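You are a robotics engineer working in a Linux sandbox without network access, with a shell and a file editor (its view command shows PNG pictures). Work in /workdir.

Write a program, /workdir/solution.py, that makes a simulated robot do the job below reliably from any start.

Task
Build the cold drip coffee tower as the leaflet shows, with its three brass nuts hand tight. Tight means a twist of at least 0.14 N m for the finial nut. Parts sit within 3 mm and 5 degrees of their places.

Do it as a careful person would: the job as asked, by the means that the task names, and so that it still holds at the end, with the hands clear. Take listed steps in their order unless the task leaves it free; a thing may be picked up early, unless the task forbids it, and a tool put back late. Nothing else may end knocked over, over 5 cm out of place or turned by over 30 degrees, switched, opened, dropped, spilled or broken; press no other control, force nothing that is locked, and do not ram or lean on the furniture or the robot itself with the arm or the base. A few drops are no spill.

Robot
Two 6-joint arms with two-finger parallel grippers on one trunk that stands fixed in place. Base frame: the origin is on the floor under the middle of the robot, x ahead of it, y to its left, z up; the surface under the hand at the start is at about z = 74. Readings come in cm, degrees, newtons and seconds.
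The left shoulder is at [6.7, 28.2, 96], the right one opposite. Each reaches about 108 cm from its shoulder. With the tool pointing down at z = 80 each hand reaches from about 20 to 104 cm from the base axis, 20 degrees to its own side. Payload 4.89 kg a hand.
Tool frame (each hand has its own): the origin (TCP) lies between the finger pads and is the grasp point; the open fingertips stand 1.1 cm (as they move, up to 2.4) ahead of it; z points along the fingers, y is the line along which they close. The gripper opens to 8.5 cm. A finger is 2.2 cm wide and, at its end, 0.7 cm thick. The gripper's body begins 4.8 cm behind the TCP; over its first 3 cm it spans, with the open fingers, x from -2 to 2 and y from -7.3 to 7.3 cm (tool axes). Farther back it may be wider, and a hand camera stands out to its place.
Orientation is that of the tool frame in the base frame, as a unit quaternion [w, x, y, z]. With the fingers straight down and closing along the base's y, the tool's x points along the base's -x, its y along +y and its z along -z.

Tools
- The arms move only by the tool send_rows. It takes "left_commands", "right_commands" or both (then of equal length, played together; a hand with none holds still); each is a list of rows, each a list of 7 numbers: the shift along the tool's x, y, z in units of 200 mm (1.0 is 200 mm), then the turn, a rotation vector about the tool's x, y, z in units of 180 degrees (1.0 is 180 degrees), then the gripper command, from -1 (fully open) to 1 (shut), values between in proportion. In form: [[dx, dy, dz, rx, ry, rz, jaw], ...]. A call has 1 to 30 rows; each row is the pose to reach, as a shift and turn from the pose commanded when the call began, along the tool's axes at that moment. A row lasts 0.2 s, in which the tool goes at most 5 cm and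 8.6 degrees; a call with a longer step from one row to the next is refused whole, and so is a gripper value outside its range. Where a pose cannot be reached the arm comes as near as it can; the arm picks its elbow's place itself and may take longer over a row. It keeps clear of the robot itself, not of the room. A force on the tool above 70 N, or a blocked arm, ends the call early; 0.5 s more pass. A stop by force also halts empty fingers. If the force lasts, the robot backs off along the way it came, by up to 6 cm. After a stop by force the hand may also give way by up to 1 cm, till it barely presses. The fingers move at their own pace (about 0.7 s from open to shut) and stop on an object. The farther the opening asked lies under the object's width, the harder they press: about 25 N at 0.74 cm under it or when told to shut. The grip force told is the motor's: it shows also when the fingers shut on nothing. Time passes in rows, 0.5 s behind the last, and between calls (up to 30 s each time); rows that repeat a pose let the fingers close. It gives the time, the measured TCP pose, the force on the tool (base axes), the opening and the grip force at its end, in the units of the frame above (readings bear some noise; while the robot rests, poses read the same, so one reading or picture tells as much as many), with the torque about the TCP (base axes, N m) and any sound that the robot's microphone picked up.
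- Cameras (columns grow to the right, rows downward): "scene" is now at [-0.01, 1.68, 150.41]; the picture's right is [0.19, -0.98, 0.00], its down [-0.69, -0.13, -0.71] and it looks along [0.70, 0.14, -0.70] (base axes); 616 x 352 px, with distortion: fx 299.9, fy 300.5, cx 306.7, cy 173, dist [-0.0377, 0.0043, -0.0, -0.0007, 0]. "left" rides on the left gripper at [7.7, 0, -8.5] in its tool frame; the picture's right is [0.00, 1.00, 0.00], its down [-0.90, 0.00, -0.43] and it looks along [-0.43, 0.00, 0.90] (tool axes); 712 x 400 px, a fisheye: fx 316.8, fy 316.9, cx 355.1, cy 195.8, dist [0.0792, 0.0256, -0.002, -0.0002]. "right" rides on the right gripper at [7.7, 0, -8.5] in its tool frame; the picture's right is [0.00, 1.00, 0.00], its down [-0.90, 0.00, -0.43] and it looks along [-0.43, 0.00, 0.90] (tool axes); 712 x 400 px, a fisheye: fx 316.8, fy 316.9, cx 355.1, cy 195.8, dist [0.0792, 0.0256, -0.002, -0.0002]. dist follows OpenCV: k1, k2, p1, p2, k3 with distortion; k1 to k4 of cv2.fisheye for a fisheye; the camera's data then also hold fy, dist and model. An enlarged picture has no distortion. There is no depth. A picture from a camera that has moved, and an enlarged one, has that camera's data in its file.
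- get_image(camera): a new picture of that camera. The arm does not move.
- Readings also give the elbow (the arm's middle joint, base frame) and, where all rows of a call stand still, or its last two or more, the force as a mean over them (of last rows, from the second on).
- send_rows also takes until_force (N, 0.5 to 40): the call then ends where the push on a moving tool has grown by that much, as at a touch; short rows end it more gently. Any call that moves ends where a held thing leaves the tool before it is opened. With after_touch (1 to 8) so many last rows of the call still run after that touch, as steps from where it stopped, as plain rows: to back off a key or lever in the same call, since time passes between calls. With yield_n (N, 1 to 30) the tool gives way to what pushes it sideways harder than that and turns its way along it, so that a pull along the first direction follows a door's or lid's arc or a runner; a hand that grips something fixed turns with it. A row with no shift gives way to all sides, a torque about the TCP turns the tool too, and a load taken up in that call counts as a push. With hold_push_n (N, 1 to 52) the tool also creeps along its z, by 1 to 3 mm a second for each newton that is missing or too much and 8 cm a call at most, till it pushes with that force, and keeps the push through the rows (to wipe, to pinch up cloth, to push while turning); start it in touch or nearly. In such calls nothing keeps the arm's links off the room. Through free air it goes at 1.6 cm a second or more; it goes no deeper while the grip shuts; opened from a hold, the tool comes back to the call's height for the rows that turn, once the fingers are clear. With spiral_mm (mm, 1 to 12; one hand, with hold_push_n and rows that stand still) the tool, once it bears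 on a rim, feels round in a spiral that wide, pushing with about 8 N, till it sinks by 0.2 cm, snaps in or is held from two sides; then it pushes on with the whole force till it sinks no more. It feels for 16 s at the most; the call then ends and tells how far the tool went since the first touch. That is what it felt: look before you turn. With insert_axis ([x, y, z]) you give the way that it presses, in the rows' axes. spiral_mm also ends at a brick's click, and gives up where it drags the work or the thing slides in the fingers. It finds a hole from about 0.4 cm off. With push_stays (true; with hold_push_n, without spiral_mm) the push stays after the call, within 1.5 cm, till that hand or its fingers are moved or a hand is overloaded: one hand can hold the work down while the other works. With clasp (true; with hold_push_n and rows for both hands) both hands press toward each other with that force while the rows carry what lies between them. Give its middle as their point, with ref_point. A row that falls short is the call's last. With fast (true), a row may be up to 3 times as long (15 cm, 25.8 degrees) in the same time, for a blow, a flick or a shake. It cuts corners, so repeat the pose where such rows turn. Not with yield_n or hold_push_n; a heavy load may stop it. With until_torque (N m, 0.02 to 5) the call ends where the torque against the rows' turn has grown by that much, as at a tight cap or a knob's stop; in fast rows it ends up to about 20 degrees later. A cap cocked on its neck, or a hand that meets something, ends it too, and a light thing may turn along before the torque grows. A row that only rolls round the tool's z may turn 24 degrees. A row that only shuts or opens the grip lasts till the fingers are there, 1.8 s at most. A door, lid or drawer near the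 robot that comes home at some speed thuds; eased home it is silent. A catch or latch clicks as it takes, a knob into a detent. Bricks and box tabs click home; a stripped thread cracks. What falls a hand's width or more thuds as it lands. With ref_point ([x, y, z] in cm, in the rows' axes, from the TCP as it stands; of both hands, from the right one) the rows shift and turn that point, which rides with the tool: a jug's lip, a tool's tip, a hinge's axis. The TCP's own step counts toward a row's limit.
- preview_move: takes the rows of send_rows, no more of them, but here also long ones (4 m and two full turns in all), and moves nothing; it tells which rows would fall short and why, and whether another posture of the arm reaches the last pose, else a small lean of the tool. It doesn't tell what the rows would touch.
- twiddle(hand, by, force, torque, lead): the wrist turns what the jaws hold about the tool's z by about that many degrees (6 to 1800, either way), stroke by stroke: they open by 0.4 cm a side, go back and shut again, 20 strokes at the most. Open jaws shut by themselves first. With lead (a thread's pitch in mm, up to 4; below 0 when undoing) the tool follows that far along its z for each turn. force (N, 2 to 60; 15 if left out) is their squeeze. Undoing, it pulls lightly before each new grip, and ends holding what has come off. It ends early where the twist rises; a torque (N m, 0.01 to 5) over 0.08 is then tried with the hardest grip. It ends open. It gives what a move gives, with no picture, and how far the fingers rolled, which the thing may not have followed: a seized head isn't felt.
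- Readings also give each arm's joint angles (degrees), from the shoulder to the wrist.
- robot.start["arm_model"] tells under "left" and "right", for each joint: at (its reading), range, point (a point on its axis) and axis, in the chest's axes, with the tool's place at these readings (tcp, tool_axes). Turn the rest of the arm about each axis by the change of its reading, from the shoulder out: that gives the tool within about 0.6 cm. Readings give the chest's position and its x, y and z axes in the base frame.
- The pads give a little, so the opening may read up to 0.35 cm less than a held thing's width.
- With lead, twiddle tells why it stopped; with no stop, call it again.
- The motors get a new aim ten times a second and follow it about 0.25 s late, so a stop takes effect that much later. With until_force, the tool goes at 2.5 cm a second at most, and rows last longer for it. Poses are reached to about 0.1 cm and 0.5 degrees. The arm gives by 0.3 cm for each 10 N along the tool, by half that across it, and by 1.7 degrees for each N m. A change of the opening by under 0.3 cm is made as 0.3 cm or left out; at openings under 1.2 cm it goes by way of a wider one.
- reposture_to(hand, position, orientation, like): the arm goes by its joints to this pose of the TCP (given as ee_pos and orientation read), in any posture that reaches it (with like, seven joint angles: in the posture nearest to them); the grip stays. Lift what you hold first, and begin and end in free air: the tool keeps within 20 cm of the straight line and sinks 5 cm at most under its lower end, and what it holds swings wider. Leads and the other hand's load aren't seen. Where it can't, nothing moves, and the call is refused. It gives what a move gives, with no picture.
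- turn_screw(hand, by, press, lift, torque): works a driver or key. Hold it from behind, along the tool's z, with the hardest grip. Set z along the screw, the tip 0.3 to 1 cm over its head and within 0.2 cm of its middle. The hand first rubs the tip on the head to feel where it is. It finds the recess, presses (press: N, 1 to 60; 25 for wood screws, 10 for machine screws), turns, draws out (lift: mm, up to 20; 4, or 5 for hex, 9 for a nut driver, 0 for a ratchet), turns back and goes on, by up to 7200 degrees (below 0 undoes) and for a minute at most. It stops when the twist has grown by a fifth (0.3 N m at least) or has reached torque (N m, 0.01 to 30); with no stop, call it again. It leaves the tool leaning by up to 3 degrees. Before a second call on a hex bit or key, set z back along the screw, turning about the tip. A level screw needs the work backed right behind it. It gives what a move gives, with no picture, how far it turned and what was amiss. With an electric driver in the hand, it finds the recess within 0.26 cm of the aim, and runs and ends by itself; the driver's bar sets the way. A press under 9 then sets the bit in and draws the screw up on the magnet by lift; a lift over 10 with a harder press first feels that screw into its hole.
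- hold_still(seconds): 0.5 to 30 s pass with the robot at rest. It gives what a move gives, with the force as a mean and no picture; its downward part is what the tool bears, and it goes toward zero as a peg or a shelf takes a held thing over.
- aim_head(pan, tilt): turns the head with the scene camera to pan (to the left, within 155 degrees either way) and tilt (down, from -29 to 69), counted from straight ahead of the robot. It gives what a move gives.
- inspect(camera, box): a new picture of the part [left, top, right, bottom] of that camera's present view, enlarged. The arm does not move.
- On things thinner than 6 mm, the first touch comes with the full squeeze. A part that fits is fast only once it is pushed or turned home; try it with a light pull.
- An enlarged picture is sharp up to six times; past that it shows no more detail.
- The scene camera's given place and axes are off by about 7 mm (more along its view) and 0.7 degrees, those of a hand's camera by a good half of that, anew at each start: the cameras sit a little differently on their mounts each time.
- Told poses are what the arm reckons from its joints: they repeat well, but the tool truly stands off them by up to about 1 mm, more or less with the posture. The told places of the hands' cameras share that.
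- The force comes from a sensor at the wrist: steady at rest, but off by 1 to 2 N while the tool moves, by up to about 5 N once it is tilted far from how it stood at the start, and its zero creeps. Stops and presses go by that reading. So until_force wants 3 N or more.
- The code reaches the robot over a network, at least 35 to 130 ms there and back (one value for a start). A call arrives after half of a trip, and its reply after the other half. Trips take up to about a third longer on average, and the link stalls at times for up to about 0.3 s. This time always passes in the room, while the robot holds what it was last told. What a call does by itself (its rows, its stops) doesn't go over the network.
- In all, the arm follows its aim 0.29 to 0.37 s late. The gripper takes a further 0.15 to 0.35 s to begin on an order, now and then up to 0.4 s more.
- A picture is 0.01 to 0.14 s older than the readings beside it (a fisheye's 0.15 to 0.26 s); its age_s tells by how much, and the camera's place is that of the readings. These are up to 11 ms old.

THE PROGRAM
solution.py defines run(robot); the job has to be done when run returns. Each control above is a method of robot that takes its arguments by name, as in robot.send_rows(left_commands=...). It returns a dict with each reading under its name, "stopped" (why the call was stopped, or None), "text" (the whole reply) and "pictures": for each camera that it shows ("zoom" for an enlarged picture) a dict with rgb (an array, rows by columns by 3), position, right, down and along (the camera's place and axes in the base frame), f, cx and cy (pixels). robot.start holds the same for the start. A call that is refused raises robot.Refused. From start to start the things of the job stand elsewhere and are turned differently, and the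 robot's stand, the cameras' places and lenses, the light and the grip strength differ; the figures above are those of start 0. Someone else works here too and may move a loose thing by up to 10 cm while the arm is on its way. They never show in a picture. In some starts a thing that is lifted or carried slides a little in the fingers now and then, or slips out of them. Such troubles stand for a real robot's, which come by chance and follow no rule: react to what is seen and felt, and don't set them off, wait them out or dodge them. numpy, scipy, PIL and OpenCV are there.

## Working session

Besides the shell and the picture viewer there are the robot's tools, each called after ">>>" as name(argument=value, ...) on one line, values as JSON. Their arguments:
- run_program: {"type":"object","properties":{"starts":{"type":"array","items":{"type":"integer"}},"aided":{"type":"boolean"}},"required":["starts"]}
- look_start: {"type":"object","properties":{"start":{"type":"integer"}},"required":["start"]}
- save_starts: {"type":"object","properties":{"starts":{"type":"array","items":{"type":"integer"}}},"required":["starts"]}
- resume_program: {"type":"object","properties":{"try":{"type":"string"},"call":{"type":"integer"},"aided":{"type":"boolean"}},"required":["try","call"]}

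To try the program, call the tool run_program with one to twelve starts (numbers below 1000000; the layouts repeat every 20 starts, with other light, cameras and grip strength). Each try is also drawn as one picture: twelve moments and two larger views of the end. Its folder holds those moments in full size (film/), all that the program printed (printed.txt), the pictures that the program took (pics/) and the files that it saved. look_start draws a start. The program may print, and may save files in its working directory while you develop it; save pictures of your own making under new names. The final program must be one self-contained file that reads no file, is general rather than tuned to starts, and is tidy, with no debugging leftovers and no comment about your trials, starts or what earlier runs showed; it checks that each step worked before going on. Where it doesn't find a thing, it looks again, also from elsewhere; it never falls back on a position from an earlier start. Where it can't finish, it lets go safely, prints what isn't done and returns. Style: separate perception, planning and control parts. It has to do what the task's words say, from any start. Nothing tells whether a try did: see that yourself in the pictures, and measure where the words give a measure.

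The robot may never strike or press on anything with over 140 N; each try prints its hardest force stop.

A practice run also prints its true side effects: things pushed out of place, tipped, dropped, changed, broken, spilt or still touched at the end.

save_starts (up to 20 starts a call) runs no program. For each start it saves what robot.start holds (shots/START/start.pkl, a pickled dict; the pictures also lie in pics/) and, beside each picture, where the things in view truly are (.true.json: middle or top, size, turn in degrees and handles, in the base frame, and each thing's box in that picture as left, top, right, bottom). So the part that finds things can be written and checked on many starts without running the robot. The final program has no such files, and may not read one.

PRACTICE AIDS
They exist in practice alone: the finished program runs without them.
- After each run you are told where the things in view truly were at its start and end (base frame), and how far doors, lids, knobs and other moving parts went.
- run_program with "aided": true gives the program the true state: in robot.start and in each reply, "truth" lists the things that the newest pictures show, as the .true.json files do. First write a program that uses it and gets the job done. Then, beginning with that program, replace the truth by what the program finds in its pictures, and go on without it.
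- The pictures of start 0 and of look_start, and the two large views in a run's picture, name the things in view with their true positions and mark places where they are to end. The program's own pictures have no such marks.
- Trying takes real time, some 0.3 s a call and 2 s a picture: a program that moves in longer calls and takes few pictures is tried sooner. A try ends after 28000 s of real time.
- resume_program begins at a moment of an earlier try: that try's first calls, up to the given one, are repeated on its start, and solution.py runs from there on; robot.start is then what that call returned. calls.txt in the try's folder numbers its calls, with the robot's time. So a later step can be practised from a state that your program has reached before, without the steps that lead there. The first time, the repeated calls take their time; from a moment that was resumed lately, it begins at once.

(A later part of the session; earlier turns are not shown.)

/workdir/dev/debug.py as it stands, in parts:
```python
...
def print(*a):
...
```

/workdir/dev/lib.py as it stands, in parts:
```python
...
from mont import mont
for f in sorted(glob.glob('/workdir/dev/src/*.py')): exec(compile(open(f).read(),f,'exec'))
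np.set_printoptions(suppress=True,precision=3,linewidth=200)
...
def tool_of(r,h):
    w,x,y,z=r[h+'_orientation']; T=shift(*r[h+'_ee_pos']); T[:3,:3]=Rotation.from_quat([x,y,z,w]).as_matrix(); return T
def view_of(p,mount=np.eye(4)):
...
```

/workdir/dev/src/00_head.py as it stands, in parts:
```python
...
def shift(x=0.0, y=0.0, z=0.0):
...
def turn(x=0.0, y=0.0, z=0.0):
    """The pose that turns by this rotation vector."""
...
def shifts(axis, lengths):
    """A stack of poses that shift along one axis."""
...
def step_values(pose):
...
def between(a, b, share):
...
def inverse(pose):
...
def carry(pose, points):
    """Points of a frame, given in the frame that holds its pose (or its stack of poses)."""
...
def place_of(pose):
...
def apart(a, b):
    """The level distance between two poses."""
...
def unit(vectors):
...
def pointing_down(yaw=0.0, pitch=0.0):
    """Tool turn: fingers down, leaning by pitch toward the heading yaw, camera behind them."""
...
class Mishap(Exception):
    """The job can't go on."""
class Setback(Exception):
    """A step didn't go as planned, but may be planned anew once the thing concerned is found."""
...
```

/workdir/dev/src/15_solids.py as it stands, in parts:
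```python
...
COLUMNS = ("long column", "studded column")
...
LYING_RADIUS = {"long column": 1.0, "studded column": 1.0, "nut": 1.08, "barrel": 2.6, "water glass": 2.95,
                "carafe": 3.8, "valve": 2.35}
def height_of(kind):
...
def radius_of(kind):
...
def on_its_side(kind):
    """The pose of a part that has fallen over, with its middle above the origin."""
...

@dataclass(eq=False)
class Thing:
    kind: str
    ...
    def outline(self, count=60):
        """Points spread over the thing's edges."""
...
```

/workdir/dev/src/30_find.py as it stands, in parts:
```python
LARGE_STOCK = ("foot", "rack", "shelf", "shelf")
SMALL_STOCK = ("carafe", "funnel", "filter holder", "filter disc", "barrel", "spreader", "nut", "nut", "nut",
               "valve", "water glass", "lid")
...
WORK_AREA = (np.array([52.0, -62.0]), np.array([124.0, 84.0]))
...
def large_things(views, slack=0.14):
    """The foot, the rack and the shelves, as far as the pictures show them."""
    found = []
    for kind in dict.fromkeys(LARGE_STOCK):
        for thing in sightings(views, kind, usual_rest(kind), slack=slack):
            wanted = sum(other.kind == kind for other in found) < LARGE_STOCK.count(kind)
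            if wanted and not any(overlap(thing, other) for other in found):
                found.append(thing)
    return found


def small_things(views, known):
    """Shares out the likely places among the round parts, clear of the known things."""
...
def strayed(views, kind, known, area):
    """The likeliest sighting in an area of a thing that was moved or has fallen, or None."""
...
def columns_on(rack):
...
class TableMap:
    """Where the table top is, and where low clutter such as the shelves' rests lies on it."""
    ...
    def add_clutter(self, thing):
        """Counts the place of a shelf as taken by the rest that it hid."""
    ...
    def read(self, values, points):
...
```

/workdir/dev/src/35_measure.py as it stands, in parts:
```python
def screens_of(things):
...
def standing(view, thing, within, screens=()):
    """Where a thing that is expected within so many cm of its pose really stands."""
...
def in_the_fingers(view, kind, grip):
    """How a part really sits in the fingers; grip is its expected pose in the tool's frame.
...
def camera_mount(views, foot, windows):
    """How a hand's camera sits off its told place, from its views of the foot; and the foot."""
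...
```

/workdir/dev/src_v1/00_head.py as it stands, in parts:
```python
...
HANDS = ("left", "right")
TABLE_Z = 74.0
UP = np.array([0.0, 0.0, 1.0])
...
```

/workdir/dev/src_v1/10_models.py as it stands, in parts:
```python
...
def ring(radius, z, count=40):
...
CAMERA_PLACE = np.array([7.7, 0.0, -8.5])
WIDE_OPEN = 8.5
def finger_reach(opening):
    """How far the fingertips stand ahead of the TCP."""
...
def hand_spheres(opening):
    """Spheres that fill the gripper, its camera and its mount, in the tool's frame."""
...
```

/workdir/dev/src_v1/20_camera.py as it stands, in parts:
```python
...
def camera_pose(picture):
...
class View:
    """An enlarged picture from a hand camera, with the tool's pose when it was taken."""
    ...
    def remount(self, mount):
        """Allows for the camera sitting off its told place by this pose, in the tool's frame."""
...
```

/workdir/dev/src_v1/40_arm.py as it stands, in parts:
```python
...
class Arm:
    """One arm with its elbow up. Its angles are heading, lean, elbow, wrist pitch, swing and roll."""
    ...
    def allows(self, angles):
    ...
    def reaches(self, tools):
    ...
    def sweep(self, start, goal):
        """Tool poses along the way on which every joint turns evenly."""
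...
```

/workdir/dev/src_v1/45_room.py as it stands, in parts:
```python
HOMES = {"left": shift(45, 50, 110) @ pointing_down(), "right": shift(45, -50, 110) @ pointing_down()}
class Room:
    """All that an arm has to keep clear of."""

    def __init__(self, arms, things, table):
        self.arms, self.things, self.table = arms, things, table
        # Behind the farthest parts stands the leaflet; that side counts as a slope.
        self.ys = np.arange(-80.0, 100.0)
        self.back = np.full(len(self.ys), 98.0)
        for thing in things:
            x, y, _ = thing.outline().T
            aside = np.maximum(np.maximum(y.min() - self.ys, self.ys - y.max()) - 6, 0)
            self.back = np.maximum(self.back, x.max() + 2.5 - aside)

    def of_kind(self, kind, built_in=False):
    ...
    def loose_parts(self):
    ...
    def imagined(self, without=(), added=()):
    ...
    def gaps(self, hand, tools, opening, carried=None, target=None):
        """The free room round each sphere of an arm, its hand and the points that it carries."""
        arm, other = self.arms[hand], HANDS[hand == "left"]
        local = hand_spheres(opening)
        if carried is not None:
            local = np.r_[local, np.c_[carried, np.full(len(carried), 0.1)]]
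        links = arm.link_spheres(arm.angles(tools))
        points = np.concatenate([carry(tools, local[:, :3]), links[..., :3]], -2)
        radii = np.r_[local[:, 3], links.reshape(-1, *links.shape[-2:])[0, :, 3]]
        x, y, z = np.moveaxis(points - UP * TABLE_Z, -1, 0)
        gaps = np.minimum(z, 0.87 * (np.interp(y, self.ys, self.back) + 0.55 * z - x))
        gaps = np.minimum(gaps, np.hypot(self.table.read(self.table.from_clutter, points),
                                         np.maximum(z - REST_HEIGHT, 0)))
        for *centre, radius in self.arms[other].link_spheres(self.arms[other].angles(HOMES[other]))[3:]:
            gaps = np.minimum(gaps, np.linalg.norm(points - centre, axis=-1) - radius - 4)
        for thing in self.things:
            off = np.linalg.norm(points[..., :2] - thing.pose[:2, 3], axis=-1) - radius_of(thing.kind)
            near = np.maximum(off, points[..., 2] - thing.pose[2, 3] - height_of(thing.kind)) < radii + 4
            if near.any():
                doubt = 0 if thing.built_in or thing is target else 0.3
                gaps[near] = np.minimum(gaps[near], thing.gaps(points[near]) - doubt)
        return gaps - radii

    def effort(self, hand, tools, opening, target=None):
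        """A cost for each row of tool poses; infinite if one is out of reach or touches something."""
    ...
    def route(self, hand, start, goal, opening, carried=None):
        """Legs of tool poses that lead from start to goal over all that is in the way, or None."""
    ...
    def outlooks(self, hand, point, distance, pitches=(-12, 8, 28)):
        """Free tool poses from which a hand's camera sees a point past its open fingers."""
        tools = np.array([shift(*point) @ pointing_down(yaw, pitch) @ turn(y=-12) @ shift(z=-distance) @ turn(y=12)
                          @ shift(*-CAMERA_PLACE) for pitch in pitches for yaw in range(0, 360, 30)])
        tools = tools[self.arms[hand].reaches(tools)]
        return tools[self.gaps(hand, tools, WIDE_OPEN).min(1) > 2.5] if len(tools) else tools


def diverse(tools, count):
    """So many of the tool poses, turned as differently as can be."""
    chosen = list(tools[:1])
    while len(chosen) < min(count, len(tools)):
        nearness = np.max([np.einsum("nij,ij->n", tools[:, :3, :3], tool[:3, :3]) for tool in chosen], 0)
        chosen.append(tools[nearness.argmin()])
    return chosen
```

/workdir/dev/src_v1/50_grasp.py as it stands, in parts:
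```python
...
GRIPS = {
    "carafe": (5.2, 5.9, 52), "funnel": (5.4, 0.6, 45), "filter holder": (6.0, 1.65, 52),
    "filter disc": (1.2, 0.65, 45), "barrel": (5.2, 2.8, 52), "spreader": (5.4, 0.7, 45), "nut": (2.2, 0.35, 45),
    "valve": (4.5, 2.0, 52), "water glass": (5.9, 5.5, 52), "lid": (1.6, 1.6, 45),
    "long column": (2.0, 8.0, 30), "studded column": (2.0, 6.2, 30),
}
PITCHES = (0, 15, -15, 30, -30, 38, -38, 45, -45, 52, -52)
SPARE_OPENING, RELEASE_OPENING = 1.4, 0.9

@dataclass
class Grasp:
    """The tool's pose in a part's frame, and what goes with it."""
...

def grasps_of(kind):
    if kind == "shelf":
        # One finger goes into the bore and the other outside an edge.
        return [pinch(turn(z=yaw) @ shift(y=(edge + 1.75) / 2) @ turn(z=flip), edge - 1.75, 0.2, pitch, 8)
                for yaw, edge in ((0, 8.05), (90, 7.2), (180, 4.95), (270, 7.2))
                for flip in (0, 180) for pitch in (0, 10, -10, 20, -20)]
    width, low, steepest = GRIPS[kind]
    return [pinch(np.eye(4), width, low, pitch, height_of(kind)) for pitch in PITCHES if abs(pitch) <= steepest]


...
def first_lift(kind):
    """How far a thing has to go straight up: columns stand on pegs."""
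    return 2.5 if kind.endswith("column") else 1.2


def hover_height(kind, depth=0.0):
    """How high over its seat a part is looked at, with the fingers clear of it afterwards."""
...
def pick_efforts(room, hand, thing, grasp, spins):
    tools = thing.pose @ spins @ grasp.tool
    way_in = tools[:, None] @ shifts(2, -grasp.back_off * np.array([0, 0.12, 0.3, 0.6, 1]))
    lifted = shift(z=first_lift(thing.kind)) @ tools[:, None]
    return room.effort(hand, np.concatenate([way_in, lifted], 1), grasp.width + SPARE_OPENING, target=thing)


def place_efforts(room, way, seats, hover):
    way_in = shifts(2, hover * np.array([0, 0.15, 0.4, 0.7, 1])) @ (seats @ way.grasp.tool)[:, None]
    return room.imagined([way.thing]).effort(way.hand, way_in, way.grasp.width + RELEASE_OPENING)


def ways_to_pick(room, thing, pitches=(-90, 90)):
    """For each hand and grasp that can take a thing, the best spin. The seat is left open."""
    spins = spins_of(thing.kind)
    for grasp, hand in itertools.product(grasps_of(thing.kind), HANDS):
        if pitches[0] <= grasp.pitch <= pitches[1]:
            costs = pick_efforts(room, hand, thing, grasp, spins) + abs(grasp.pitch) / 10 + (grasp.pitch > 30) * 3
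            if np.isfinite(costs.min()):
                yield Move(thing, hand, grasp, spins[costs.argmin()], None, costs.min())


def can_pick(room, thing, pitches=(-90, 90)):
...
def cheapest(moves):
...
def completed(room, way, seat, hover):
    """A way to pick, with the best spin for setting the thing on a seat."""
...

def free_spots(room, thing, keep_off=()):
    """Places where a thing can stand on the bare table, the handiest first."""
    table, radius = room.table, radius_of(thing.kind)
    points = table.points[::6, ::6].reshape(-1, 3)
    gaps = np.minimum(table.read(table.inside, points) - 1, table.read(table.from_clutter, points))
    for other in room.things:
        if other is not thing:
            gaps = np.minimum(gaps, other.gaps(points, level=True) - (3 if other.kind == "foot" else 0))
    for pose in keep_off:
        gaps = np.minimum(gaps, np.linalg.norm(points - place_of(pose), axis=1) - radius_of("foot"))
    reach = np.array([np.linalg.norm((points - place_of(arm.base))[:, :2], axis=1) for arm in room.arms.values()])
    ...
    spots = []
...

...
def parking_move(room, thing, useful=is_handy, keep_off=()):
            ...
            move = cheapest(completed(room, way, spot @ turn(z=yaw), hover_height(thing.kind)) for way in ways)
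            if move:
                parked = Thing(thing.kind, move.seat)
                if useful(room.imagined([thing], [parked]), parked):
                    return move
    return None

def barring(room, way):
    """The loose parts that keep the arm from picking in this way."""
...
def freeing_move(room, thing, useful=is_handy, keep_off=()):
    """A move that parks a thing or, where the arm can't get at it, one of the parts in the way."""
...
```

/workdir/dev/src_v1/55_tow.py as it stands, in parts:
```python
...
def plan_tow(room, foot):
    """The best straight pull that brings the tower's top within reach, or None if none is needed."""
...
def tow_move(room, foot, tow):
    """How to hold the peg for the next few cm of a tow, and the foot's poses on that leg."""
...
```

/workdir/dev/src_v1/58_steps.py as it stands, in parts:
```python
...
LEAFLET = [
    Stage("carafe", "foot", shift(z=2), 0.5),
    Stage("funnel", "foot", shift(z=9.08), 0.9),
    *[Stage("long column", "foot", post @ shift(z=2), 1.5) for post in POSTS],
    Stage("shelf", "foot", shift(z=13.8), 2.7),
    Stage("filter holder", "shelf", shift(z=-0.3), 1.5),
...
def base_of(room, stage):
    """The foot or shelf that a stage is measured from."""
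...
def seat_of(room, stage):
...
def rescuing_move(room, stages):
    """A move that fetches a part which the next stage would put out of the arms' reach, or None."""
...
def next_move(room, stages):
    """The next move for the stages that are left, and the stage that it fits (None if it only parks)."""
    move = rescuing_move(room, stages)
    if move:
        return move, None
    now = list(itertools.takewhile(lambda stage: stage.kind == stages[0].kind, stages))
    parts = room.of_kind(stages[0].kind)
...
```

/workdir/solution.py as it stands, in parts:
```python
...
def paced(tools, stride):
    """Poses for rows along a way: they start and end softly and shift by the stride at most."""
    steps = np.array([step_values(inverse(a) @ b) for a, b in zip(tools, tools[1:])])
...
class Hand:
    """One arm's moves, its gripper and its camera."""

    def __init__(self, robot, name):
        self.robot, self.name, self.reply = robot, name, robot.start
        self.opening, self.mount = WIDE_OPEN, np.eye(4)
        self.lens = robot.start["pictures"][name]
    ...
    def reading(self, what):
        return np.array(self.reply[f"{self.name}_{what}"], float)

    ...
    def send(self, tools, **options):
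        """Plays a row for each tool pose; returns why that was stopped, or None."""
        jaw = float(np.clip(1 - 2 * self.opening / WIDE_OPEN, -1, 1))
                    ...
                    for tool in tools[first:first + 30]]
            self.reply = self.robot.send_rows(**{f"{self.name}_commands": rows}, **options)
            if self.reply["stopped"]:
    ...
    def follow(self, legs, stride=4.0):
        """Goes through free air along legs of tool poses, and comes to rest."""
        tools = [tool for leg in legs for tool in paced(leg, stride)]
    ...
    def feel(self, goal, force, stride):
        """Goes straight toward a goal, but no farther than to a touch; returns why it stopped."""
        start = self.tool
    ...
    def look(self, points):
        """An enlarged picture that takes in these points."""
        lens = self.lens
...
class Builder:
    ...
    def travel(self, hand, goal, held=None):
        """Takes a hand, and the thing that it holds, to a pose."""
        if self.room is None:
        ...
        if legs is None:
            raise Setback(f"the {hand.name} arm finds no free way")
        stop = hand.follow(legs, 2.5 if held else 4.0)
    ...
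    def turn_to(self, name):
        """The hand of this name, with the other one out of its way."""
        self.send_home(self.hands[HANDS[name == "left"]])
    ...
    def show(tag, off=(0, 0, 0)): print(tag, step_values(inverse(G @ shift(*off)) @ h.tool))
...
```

```bash
cd /workdir; python - <<'E'
def sub(f,a,b,cnt=1):
    p='/workdir/dev/src/'+f; s=open(p).read(); assert s.count(a)>=1,(f,a); assert cnt==0 or s.count(a)==cnt,(f,a,s.count(a)); open(p,'w').write(s.replace(a,b))

sub('45_room.py','''    def __init__(self, arms, things, table):
        self.arms, self.things, self.table = arms, things, table
        # Behind''','''    def __init__(self, arms):
        self.arms, self.things, self.table, self.back = arms, [], None, None
        self.ys = np.arange(-80.0, 100.0)

    def furnish(self, things, table):
        self.things = things + [column for thing in things if thing.kind == "rack" for column in columns_on(thing)]
        self.table = table
        # Behind''')
sub('45_room.py','''        self.ys = np.arange(-80.0, 100.0)
        self.back = np.full''','''        self.back = np.full''')
sub('45_room.py','''            off = np.linalg.norm(points[..., :2] - thing.pose[:2, 3], axis=-1) - radius_of(thing.kind)
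            near = np.maximum(off, points[..., 2] - thing.pose[2, 3] - height_of(thing.kind)) < radii + 4
''','''            bulk = math.hypot(radius_of(thing.kind), height_of(thing.kind) / 2)
            near = np.linalg.norm(points - thing.middle, axis=-1) < bulk + radii + 4
''')
sub('45_room.py','''        tools = tools[self.arms[hand].reaches(tools)]
        return tools[self.gaps(hand, tools, WIDE_OPEN).min(1) > 2.5] if len(tools) else tools
''','''        tools = tools[carry(tools, hand_spheres(WIDE_OPEN)[:, :3])[..., 2].min(1) > TABLE_Z + 12]
        return [tool for tool in tools if self.is_free(hand, tool)]

    def is_free(self, hand, tool):
        return self.arms[hand].reaches(tool) and self.gaps(hand, tool[None], WIDE_OPEN).min() > 2.5
''')
sub('45_room.py','''    chosen = list(tools[:1])
''','''    chosen, tools = tools[:1], np.array(tools)
''')

sub('50_grasp.py','''PITCHES = (''','''# For each kind that can fall over: the height on its axis where it is then taken.
LYING_GRIPS = {"carafe": 6.6, "barrel": 3.0, "nut": 1.1, "valve": 2.6, "water glass": 5.5, "long column": 7.5,
               "studded column": 6.0}
PITCHES = (''')
sub('50_grasp.py','''def grasps_of(kind):
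    if kind == "shelf":''','''def lying_pinch(kind, pitch):
    """A grasp on a part that lies on its side: the fingertips go past its axis as far as the table allows."""
    width, sine, cosine = GRIPS[kind][0], abs(math.sin(math.radians(pitch))), math.cos(math.radians(pitch))
    past = min(1.1, (LYING_RADIUS[kind] - 0.15 - 1.1 * cosine) / sine)
    tool = shift(z=LYING_GRIPS[kind]) @ pointing_down(0, pitch) @ shift(z=past - finger_reach(width))
    return Grasp(tool, width, pitch, 7.0)


def grasps_of(thing):
    kind = thing.kind
    if thing.lying:
        return [lying_pinch(kind, side * pitch) for pitch in (38, 45, 52, 60, 90) for side in (1, -1)]
    if kind == "shelf":''')
sub('50_grasp.py','itertools.product(grasps_of(thing.kind), HANDS)','itertools.product(grasps_of(thing), HANDS)')
sub('50_grasp.py','return 2.5 if kind.endswith("column") else 1.2','return 2.5 if kind in COLUMNS else 1.2')
sub('50_grasp.py','''    return room.effort(hand, np.concatenate([way_in, lifted], 1), grasp.width + SPARE_OPENING, target=thing)
''','''    askew = 20 * np.abs(tools[:, 2, 1])
    return askew + room.effort(hand, np.concatenate([way_in, lifted], 1), grasp.width + SPARE_OPENING, target=thing)
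''')
sub('50_grasp.py','''    way_in = shifts(2, hover * np.array([0, 0.15, 0.4, 0.7, 1])) @ (seats @ way.grasp.tool)[:, None]
    return room.imagined([way.thing]).effort(way.hand, way_in, way.grasp.width + RELEASE_OPENING)
''','''    tools = seats @ way.grasp.tool
    way_in = shifts(2, hover * np.array([0, 0.15, 0.4, 0.7, 1])) @ tools[:, None]
    askew = 20 * np.abs(tools[:, 2, 1])
    return askew + room.imagined([way.thing]).effort(way.hand, way_in, way.grasp.width + RELEASE_OPENING)
''')
s=open('/workdir/dev/src/50_grasp.py').read()
a=s.index('def free_spots('); b=s.index('def barring(')
s=s[:a]+'''def free_spots(room, thing, radius, keep_off=()):
    """Places with so much bare table round them for a thing, the handiest first."""
    table = room.table
    points = table.points[::6, ::6].reshape(-1, 3)
    gaps = np.minimum(table.read(table.inside, points) - 1, table.read(table.from_clutter, points))
    for other in room.things:
        if other is not thing:
            gaps = np.minimum(gaps, other.gaps(points, level=True) - (3 if other.kind == "foot" else 0))
    for pose in keep_off:
        gaps = np.minimum(gaps, np.linalg.norm(points - place_of(pose), axis=1) - radius_of("foot"))
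    reach = np.array([np.linalg.norm((points - place_of(arm.base))[:, :2], axis=1) for arm in room.arms.values()])
    costs = (np.maximum(radius + 7 - gaps, 0) + 0.04 * np.linalg.norm(points - place_of(thing.pose), axis=1)
             + np.maximum(reach.min(0) - 84, 0) + 0.15 * np.maximum(reach.max(0) - 88, 0))
    order = [k for k in np.argsort(costs) if gaps[k] > radius + 1.5 and points[k, 0] + radius < 97]
    spots = []
    for k in order:
        if len(spots) < 30 and all(np.linalg.norm(points[k] - spot) > 4 for spot in spots):
            spots.append(points[k])
    return [shift(*spot) for spot in spots]


def is_handy(room, thing):
    return can_pick(room, thing, (0, 0))


def setting_down(room, ways, useful, keep_off=(), lying=False):
    """One of some ways to pick a thing, completed by a free spot where useful(room, thing) holds; or None."""
    if not ways:
        return None
    thing = ways[0].thing
    kind, rest = thing.kind, on_its_side(thing.kind) if lying else np.eye(4)
    for spot in free_spots(room, thing, max(radius_of(kind), lying * height_of(kind) / 2), keep_off):
        for yaw in range(0, 360, 45 if Thing(kind, rest).shows_its_yaw else 360):
            move = cheapest(completed(room, way, spot @ turn(z=yaw) @ rest, hover_height(kind)) for way in ways)
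            if move:
                parked = Thing(kind, move.seat)
                if useful(room.imagined([thing], [parked]), parked):
                    return move
    return None


def best_ways(room, thing, pitches=(-90, 90)):
    return sorted(ways_to_pick(room, thing, pitches), key=lambda way: way.cost)[:10]


def parking_move(room, thing, useful=is_handy, keep_off=()):
    """A move to a free spot where useful(room, thing) holds afterwards, or None.

    A fallen part that can't be stood up at once is first laid down where it can.
    """
    move = setting_down(room, best_ways(room, thing, (-60, 60)), useful, keep_off)
    if move is None and thing.lying:
        return setting_down(room, best_ways(room, thing), lambda then, parked: can_pick(then, parked, (-45, -45)),
                            keep_off, lying=True)
    return move


def shedding_move(room, move):
    """The move under way, changed so that it ends on a free spot of the table."""
    for lying in (False, True)[:1 + (move.thing.kind in LYING_RADIUS)]:
        shed = setting_down(room, [move], can_pick, lying=lying)
        if shed:
            return shed
    raise Mishap(f"there is no free spot for the {move.thing.kind}")


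'''+s[b:]
s=s.replace('''            if move:
                return move
    return None
''','''            if move:
                return move
    return None
''')
open('/workdir/dev/src/50_grasp.py','w').write(s)

sub('58_steps.py','''    move = rescuing_move(room, stages)
    if move:
        return move, None
''','''    righting = (freeing_move(room, part) for part in room.loose_parts() if part.lying)
    move = next(filter(None, righting), None) or rescuing_move(room, stages)
    if move:
        return move, None
''')
E
cat > dev/src/60_hand.py <<'E'


# ======================================================================================
# Control
# ======================================================================================

ROW_UNITS = np.repeat([20.0, 180.0], 3)
ROWS_A_CALL = 25


def paced(tools, stride):
    """Poses for rows along a way: they start and end softly and shift by the stride at most."""
    steps = np.array([step_values(inverse(a) @ b) for a, b in zip(tools, tools[1:])])
    lengths = np.maximum(np.linalg.norm(steps[:, :3], axis=1) / stride, np.linalg.norm(steps[:, 3:], axis=1) / 7)
    marks = np.r_[0, np.cumsum(lengths + 1e-6)]
    if marks[-1] < 0.01:
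        return [tools[-1]]
    pace = np.arange(1, math.ceil(marks[-1]) + 4)
    pace = np.minimum(np.minimum(pace, pace[::-1]), 4)
    places = np.interp(np.cumsum(pace) / pace.sum() * marks[-1], marks, np.arange(len(tools)))
    firsts = np.minimum(places.astype(int), len(tools) - 2)
    return [between(tools[first], tools[first + 1], place - first) for first, place in zip(firsts, places)]


class Hand:
    """One arm's moves, its gripper and its camera.

    aim is the commanded pose. While the hand holds a thing, move is the move under way
    and hold is the thing's pose in the tool's frame.
    """

    def __init__(self, robot, name):
        self.robot, self.name, self.reply = robot, name, robot.start
        self.aim, self.opening, self.move, self.hold = self.tool, WIDE_OPEN, None, None
        self.lens, self.mount = robot.start["pictures"][name], np.eye(4)
        self.camera = inverse(self.tool) @ camera_pose(self.lens)

    def reading(self, what):
        return np.array(self.reply[f"{self.name}_{what}"], float)

    @property
    def tool(self):
        pose = shift(*self.reading("ee_pos"))
        pose[:3, :3] = Rotation.from_quat(np.roll(self.reading("orientation"), -1)).as_matrix()
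        return pose

    @property
    def width(self):
        return float(self.reading("width"))

    def send(self, tools, **options):
        """Plays a row for each tool pose; returns why that was stopped, or None."""
        jaw = float(np.clip(1 - 2 * self.opening / WIDE_OPEN, -1, 1))
        for first in range(0, len(tools), ROWS_A_CALL):
            some = tools[first:first + ROWS_A_CALL]
            rows = [[*map(float, step_values(inverse(self.aim) @ tool) / ROW_UNITS), jaw] for tool in some]
            self.reply, self.aim = self.robot.send_rows(**{f"{self.name}_commands": rows}, **options), some[-1]
            if self.reply["stopped"]:
                break
        astray = np.abs(step_values(inverse(self.aim) @ self.tool))
        if self.reply["stopped"] or astray[:3].max() > 0.3 or astray[3:].max() > 1.2:
            self.aim = self.tool
        if self.move:
            self.check_hold()
        return self.reply["stopped"]

    def check_hold(self):
        """Lets the held thing's pose ride along, and raises a setback if it has slipped out."""
        thing = self.move.thing
        thing.pose = self.tool @ self.hold
        if abs(self.width - self.move.grasp.width) > 0.6:
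            self.move = None
            raise Setback(f"the {thing.kind} slipped out of the fingers", thing)

    def follow(self, legs, stride):
        """Goes through free air along legs of tool poses, and comes to rest."""
        tools = [tool for leg in legs for tool in paced(leg, stride)]
        stop = self.send(tools + tools[-1:] * 2)
        if stop and self.move:
            self.rest()
        if stop:
            raise Setback(stop)

    def glide(self, goal, stride=1.5):
        self.follow([[self.aim, goal]], stride)

    def rest(self):
        self.send([self.aim] * 3)

    def feel(self, goal, force, stride):
        """Goes straight toward a goal, but no farther than to a touch; returns why it stopped."""
        count = math.ceil(max(np.linalg.norm(place_of(goal - self.aim)) / stride, 1))
        return self.send([between(self.aim, goal, share) for share in np.linspace(0, 1, count + 1)[1:]] + [goal],
                         until_force=force)

    def feel_round(self, force):
        """Presses straight down, and feels round for the hole if it bears on a rim."""
        down = [float(part) for part in -self.aim[2, :3]]
        self.send([self.aim] * 5, hold_push_n=force, spiral_mm=4, insert_axis=down)
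        self.aim = self.tool

    def screw(self, degrees, torque):
        """Turns a nut clockwise in strokes, up to a torque; returns why it stopped. The fingers end open."""
        self.reply = self.robot.twiddle(hand=self.name, by=degrees, lead=1.0, torque=torque)
        self.aim, self.opening = self.tool, self.width
        return self.reply["stopped"]

    def grip(self, opening):
        self.opening = min(opening, WIDE_OPEN)
        self.send([self.aim])

    def zoom(self, box):
        picture = self.robot.inspect(camera=self.name, box=[int(side) for side in box])["pictures"]["zoom"]
        return View(picture, self.tool, self.width, self.mount)

    def look(self, points):
        """An enlarged picture that takes in these points."""
        lens = self.lens
        x, y, z = carry(inverse(self.tool @ self.mount @ self.camera), points).T
        angle = np.arctan2(np.hypot(x, y), z)
        bent = angle * np.polyval([*lens["dist"][::-1], 1], angle ** 2)
        pixels = lens["f"] * bent[:, None] * unit(np.c_[x, y]) + (lens["cx"], lens["cy"])
        size = np.array(lens["rgb"].shape[1::-1])
        low, high = np.clip(pixels.min(0) - 8, 0, size - 20), np.clip(pixels.max(0) + 8, 20, size)
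        return self.zoom([*low, *high])


class Hands:
    """Both hands, and their ways through the room. One works while the other waits at home."""

    def __init__(self, robot, room):
        self.named, self.room = {name: Hand(robot, name) for name in HANDS}, room

    def __iter__(self):
        return iter(self.named.values())

    def travel(self, hand, goal):
        """Takes a hand, and the thing that it holds, to a pose."""
        if not self.room.things:
            legs = [self.room.arms[hand.name].sweep(hand.aim, goal)]
        elif hand.move:
            held = hand.move.thing
            legs = self.room.imagined([held]).route(hand.name, hand.aim, goal, hand.width,
                                                    carry(inverse(hand.tool), held.outline(80)))
        else:
            legs = self.room.route(hand.name, hand.aim, goal, max(hand.opening, hand.width))
        if legs is None:
            raise Setback(f"the {hand.name} arm finds no free way")
        hand.follow(legs, 2.5 if hand.move else 4.0)

    def send_home(self, hand):
        if apart(hand.aim, HOMES[hand.name]) > 1:
            self.travel(hand, HOMES[hand.name])

    def turn_to(self, name):
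        """The hand of this name, with the other one out of its way."""
        self.send_home(self.named[HANDS[name == "left"]])
        return self.named[name]

    def reach(self, name, goal):
        hand = self.turn_to(name)
        self.travel(hand, goal)
        return hand
E
cat > dev/src/65_scout.py <<'E'


# Each station is a hand, the y of its camera and its yaw.
SURVEYS = (
    (("left", 58, -90), ("left", 42, 90), ("left", 22, 90), ("right", 0, -90), ("right", -20, -90), ("right", -38, 90)),
    (("right", -46, -90), ("right", -28, 90), ("right", -8, 90), ("left", 12, -90), ("left", 32, -90), ("left", 52, 90)),
)
SEEN = 0.22


class Scout:
    """Takes the hands' cameras round, and keeps the model of the room true to what they show."""

    def __init__(self, hands, room):
        self.hands, self.room = hands, room

    def survey(self, stations):
        """Pictures of the whole table, each with the hand that took it."""
        pictures = []
        for name, y, yaw in stations:
            tool = shift(83, y, 116) @ pointing_down(yaw, -12) @ shift(*-CAMERA_PLACE)
            if not self.room.things or self.room.is_free(name, tool):
                hand = self.hands.reach(name, tool)
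                hand.grip(WIDE_OPEN)
                pictures.append((hand, hand.zoom([155, 0, 555, 240])))
        return pictures

    def calibrate(self, foot):
        """Finds how each camera sits on its mount, from views of the foot; tells whether that worked."""
        for name in HANDS[::-1]:
            middle, views = place_of(foot.pose) + 2 * UP, []
            near, far = (self.room.outlooks(name, middle, distance, (-12, 8, 28, 45)) for distance in (28, 42))
            for tool in diverse(near, 3) + diverse(far[::-1], 2):
                views.append(self.hands.reach(name, tool).look(foot.outline()))
            mount, seen = camera_mount(views, foot, (1.5, 1.0, 0.6, 0.4, 0.25, 0.15, 0.1, 0.07))
            if seen.score < 0.45:
                return False
            self.hands.named[name].mount, foot.pose = mount, seen.pose
        return True

    def take_stock(self):
        """Finds every part, looking again from elsewhere while one is missing."""
        pictures, calibrated, missing = [], False, ["foot"]
        for stations in SURVEYS * 2:
            pictures = (pictures if calibrated else []) + self.survey(stations)
            views = [view for _, view in pictures]
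            if not calibrated:
                large = large_things(views, slack=0.9)
                self.room.furnish(large, TableMap(views, large))
                calibrated = any(self.calibrate(foot) for foot in self.room.of_kind("foot"))
            if calibrated:
                for hand, view in pictures:
                    view.remount(hand.mount)
                things = large_things(views)
                things += small_things(views, things)
                self.room.furnish(things, TableMap(views, things))
                missing = Counter(LARGE_STOCK + SMALL_STOCK) - Counter(thing.kind for thing in things)
                if not missing:
                    return
        raise Mishap("can't find the " + " and the ".join(missing))

    def confirm(self, view, thing, within):
        """Whether a picture shows a thing near its pose; if so, notes where exactly it stands."""
        near = [other for other in self.room.things if other is not thing and apart(other.pose, thing.pose) < 12]
        seen = standing(view, thing, within, screens_of(near))
        if seen.score > SEEN:
            thing.pose = seen.pose
        return seen.score > SEEN

    def views_round(self, name, points, distance, count):
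        """Pictures of some points by one hand, from one side after another."""
        for tool in diverse(self.room.outlooks(name, points.mean(0), distance, (-12, 8, 28, 45)), count):
            hand = self.hands.reach(name, tool)
            hand.grip(WIDE_OPEN)
            yield hand.look(points)

    def nearer_first(self, thing):
        return sorted(HANDS, key=lambda name: apart(self.room.arms[name].base, thing.pose))

    def confirm_from_elsewhere(self, thing, within):
        return any(self.confirm(view, thing, within) for name in self.nearer_first(thing)
                   for view in self.views_round(name, thing.outline(), 24, 2))

    def find_again(self, thing):
        """Looks for a thing round the place where it was, and then over the whole table."""
        last, others = thing.middle[:2], [other for other in self.room.things if other is not thing]
        round_it = np.r_[last, TABLE_Z] + ring(12 + max(radius_of(thing.kind), height_of(thing.kind) / 2), 0)
        self.room.things, views, seen = others, [], None
        for name in self.nearer_first(thing):
            views += self.views_round(name, round_it, 38, 3)
            seen = strayed(views, thing.kind, others, (last - 13, last + 13))
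            if seen and seen.score > 0.25:
                break
        for stations in SURVEYS:
            if not seen:
                seen = strayed([view for _, view in self.survey(stations)], thing.kind, others, WORK_AREA)
        if not seen:
            raise Mishap(f"the {thing.kind} can't be found")
        thing.pose, self.room.things = seen.pose, others + [thing]
E
cat > dev/src/68_handle.py <<'E'


TOUCH, PUSH = 5.0, 14.0
HOME_WITHIN = 0.25
NUT_START, NUT_TORQUE = 0.6, 0.2


class Fitter:
    """Carries out moves, and checks each by touch and by sight."""

    def __init__(self, hands, scout, room):
        self.hands, self.scout, self.room = hands, scout, room

    def expect(self, hand, thing, within):
        if not self.scout.confirm(hand.look(thing.outline()), thing, within):
            raise Setback(f"the {thing.kind} isn't where it should be", thing)

    def take(self, move):
        """Closes the fingers on a thing."""
        hand, thing, grasp = self.hands.turn_to(move.hand), move.thing, move.grasp
        hand.opening = min(grasp.width + SPARE_OPENING, WIDE_OPEN)
        self.hands.travel(hand, thing.pose @ move.spin @ grasp.tool @ shift(z=-grasp.back_off))
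        self.expect(hand, thing, 1.0)
        goal = thing.pose @ move.spin @ grasp.tool
        hand.glide(goal @ shift(z=-grasp.back_off))
        hand.feel(goal, TOUCH, 0.4)
        there = np.linalg.norm(place_of(goal - hand.tool)) < 0.4
        if there:
            hand.grip(grasp.width - 1.0)
        if not there or abs(hand.width - grasp.width) > 0.4:
            self.withdraw(hand, grasp)
            raise Setback(f"the fingers didn't get hold of the {thing.kind}", thing)
        return hand

    def withdraw(self, hand, grasp):
        hand.grip(grasp.width + SPARE_OPENING)
        hand.glide(hand.aim @ shift(z=-grasp.back_off))

    def lift(self, move):
        hand, thing = self.take(move), move.thing
        if thing.kind == "shelf" and thing.pose[2, 3] > TABLE_Z + 0.4:
            self.room.table.add_clutter(thing)
        hand.move, hand.hold = move, inverse(move.grasp.tool)
        hand.glide(shift(z=first_lift(thing.kind)) @ hand.aim, 0.5)
        return hand

    def check_grip(self, hand, view):
        """Notes how the held thing really sits in the fingers."""
        seen = in_the_fingers(view, hand.move.thing.kind, inverse(hand.move.grasp.tool))
        if seen.score > SEEN:
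            hand.hold = inverse(view.tool) @ seen.pose

    def lower(self, hand, seat, depth, force=TOUCH):
        """Lowers the held thing till it bears; returns how high over its seat that was."""
        goal = seat @ inverse(hand.hold)
        hand.glide(shift(z=depth + 2.0) @ goal)
        if not hand.feel(shift(z=depth + 0.5) @ goal, force, 0.3):
            goal = shift(*0.7 * (seat - hand.move.thing.pose)[:2, 3]) @ goal
            hand.glide(shift(z=depth + 0.4) @ goal)
            hand.feel(shift(z=-1.2) @ goal, force, 0.12)
        return (hand.move.thing.pose - seat)[2, 3]

    def let_go(self, hand, grasp, hover):
        hand.move = None
        hand.grip(grasp.width + RELEASE_OPENING)
        hand.glide(shift(z=hover) @ hand.aim, 1.0)

    def set_down(self, hand, move):
        """Stands the held thing on the table."""
        thing, hover = move.thing, hover_height(move.thing.kind)
        self.hands.travel(hand, shift(z=hover) @ move.seat @ move.grasp.tool)
        self.check_grip(hand, hand.look(thing.outline()))
        if self.lower(hand, move.seat, 0) > 1.0:
            self.room.table.add_clutter(Thing(thing.kind, move.seat))
            hand.glide(shift(z=hover) @ hand.aim)
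            raise Setback(f"something lies where the {thing.kind} was to stand")
        thing.pose = move.seat
        self.let_go(hand, move.grasp, hover)
        self.expect(hand, thing, 1.0)

    def park(self, move):
        self.set_down(self.lift(move), move)

    def draw(self, move, leg):
        """Draws the foot along by a peg."""
        hand = self.take(move)
        hand.send([pose @ move.spin @ move.grasp.tool for pose in leg])
        move.thing.pose = leg[-1]
        self.withdraw(hand, move.grasp)
        self.expect(hand, move.thing, 1.5)

    def sight_base(self, view, base):
        if not any(self.scout.confirm(view, base, within) for within in (0.3, 1.2)):
            raise Setback(f"the {base.kind} isn't where it should be", base)

    def insert(self, hand, move, stage):
        """Brings the held part onto its seat, looking anew before each try; returns the seat."""
        thing, base = move.thing, base_of(self.room, stage)
        spin = inverse(seat_of(self.room, stage)) @ move.seat
        raised = NUT_START if thing.kind == "nut" else 0
        for attempt in range(3):
            self.hands.travel(hand, shift(z=stage.hover) @ move.seat @ move.grasp.tool)
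            view = hand.look(thing.outline() if thing.kind == "shelf" else np.r_[thing.outline(), base.outline()])
            self.check_grip(hand, view)
            if thing.kind != "shelf":
                self.sight_base(view, base)
            seat = seat_of(self.room, stage) @ spin
            proud = self.lower(hand, seat, stage.depth) - raised
            if HOME_WITHIN < proud < stage.depth - 0.4 - raised:
                hand.feel(shift(z=-proud - 0.8) @ hand.aim, PUSH, 0.12)
            elif HOME_WITHIN < proud and attempt:
                hand.feel_round(PUSH)
            if (thing.pose - seat)[2, 3] - raised < HOME_WITHIN:
                return seat
            hand.glide(shift(z=stage.hover - proud) @ hand.aim, 0.5)
        raise Setback(f"the {thing.kind} doesn't go home")

    def tighten(self, hand, nut, grasp):
        """Screws the held nut down; tells whether it came tight after its full run of thread."""
        hand.move, arm = None, self.room.arms[hand.name]
        deep = nut.pose @ shift(z=0.15) @ grasp.tool
        for run_of_thread in range(8):
            stop = hand.screw(450, NUT_TORQUE)
            hand.follow([arm.sweep(hand.aim, deep)], 0.5)
            if stop:
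                break
        tight = bool(stop) and "torque" in stop and run_of_thread >= 3
        if tight:
            # The columns have turned along within their play; they are eased back square.
            hand.grip(grasp.width - 1.0)
            hand.send([turn(z=0) @ hand.aim @ turn(z=-angle) for angle in np.linspace(1.5, 9, 6)], until_torque=0.06)
        return tight

    def fit(self, move, stage):
        """Builds a part into the tower."""
        thing, base = move.thing, base_of(self.room, stage)
        if thing.kind == "shelf":
            # A held shelf hides what it is set on, so that is measured first.
            hand = self.hands.reach(move.hand, shift(z=stage.hover) @ move.seat @ move.grasp.tool)
            self.sight_base(hand.look(base.outline()), base)
        hand = self.lift(move)
        thing.pose = self.insert(hand, move, stage)
        tight = thing.kind != "nut" or self.tighten(hand, thing, move.grasp)
        self.let_go(hand, move.grasp, stage.hover)
        thing.built_in = True
        if not (self.scout.confirm(hand.look(thing.outline()), thing, 0.3)
                or self.scout.confirm_from_elsewhere(thing, 0.3)):
            thing.built_in = False
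            raise Setback(f"the {thing.kind} didn't stay on its seat", thing)
        if not tight:
            raise Mishap("a nut doesn't come tight")
E
cat > dev/src/70_job.py <<'E'


# ======================================================================================
# The job
# ======================================================================================

MOST_SETBACKS = 30


class Job:
    """Works through the leaflet, and plans anew after each setback."""

    def __init__(self, robot):
        self.room = Room({name: Arm(robot.start, name) for name in HANDS})
        self.hands = Hands(robot, self.room)
        self.scout = Scout(self.hands, self.room)
        self.fitter = Fitter(self.hands, self.scout, self.room)
        self.stages, self.lost = list(LEAFLET), []

    def shed(self):
        """Stands whatever is held on the table."""
        for hand in self.hands:
            if hand.move:
                self.fitter.set_down(hand, shedding_move(self.room, hand.move))

    def seek(self, thing):
        if thing.kind == "foot" and self.stages == LEAFLET:
            thing.built_in = False
        if not thing.built_in:
            self.scout.find_again(thing)
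        elif not self.scout.confirm_from_elsewhere(thing, 2.0):
            raise Mishap(f"the tower's {thing.kind} can't be found")

    def site_foot(self, foot):
        """One step toward having the foot where the arms reach the tower's top."""
        tow = plan_tow(self.room, foot)
        if tow is None:
            foot.built_in = True
        elif not tow.in_the_way:
            self.fitter.draw(*tow_move(self.room, foot, tow))
        else:
            moves = (freeing_move(self.room, part, keep_off=tow.path) for part in tow.in_the_way)
            move = next(filter(None, moves), None)
            if move is None:
                raise Mishap("the foot's way can't be cleared")
            self.fitter.park(move)

    def advance(self):
        self.shed()
        if self.lost:
            self.seek(self.lost[0])
            del self.lost[0]
        elif self.room.of_kind("foot"):
            self.site_foot(*self.room.of_kind("foot"))
        else:
            move, stage = next_move(self.room, self.stages)
            if stage:
                self.fitter.fit(move, stage)
                self.stages.remove(stage)
            else:
                self.fitter.park(move)

    def build(self):
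        self.scout.take_stock()
        setbacks = 0
        while self.stages:
            try:
                self.advance()
            except Setback as setback:
                print("Setback:", setback)
                setbacks += 1
                if setbacks > MOST_SETBACKS:
                    raise Mishap("there were too many setbacks") from setback
                if setback.thing and setback.thing not in self.lost:
                    self.lost.append(setback.thing)

    def leave(self):
        """Lets go of everything and takes the hands clear."""
        self.shed()
        for hand in self.hands:
            self.hands.send_home(hand)


def run(robot):
    job = Job(robot)
    for part in (job.build, job.leave):
        try:
            part()
        except (Mishap, Setback, robot.Refused) as trouble:
            print("Stopped:", trouble)
    if job.stages:
        print("Not done:", ", ".join(stage.kind for stage in job.stages))
    else:
        print("The tower stands, with its three nuts tight.")
E
sed -i 's/^@dataclass\nclass Stage/XX/' dev/src/58_steps.py; python - <<'E'
p='/workdir/dev/src/58_steps.py'; s=open(p).read(); s=s.replace('@dataclass\nclass Stage','@dataclass(eq=False)\nclass Stage'); open(p,'w').write(s)
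E
```

```text
(no output)
```

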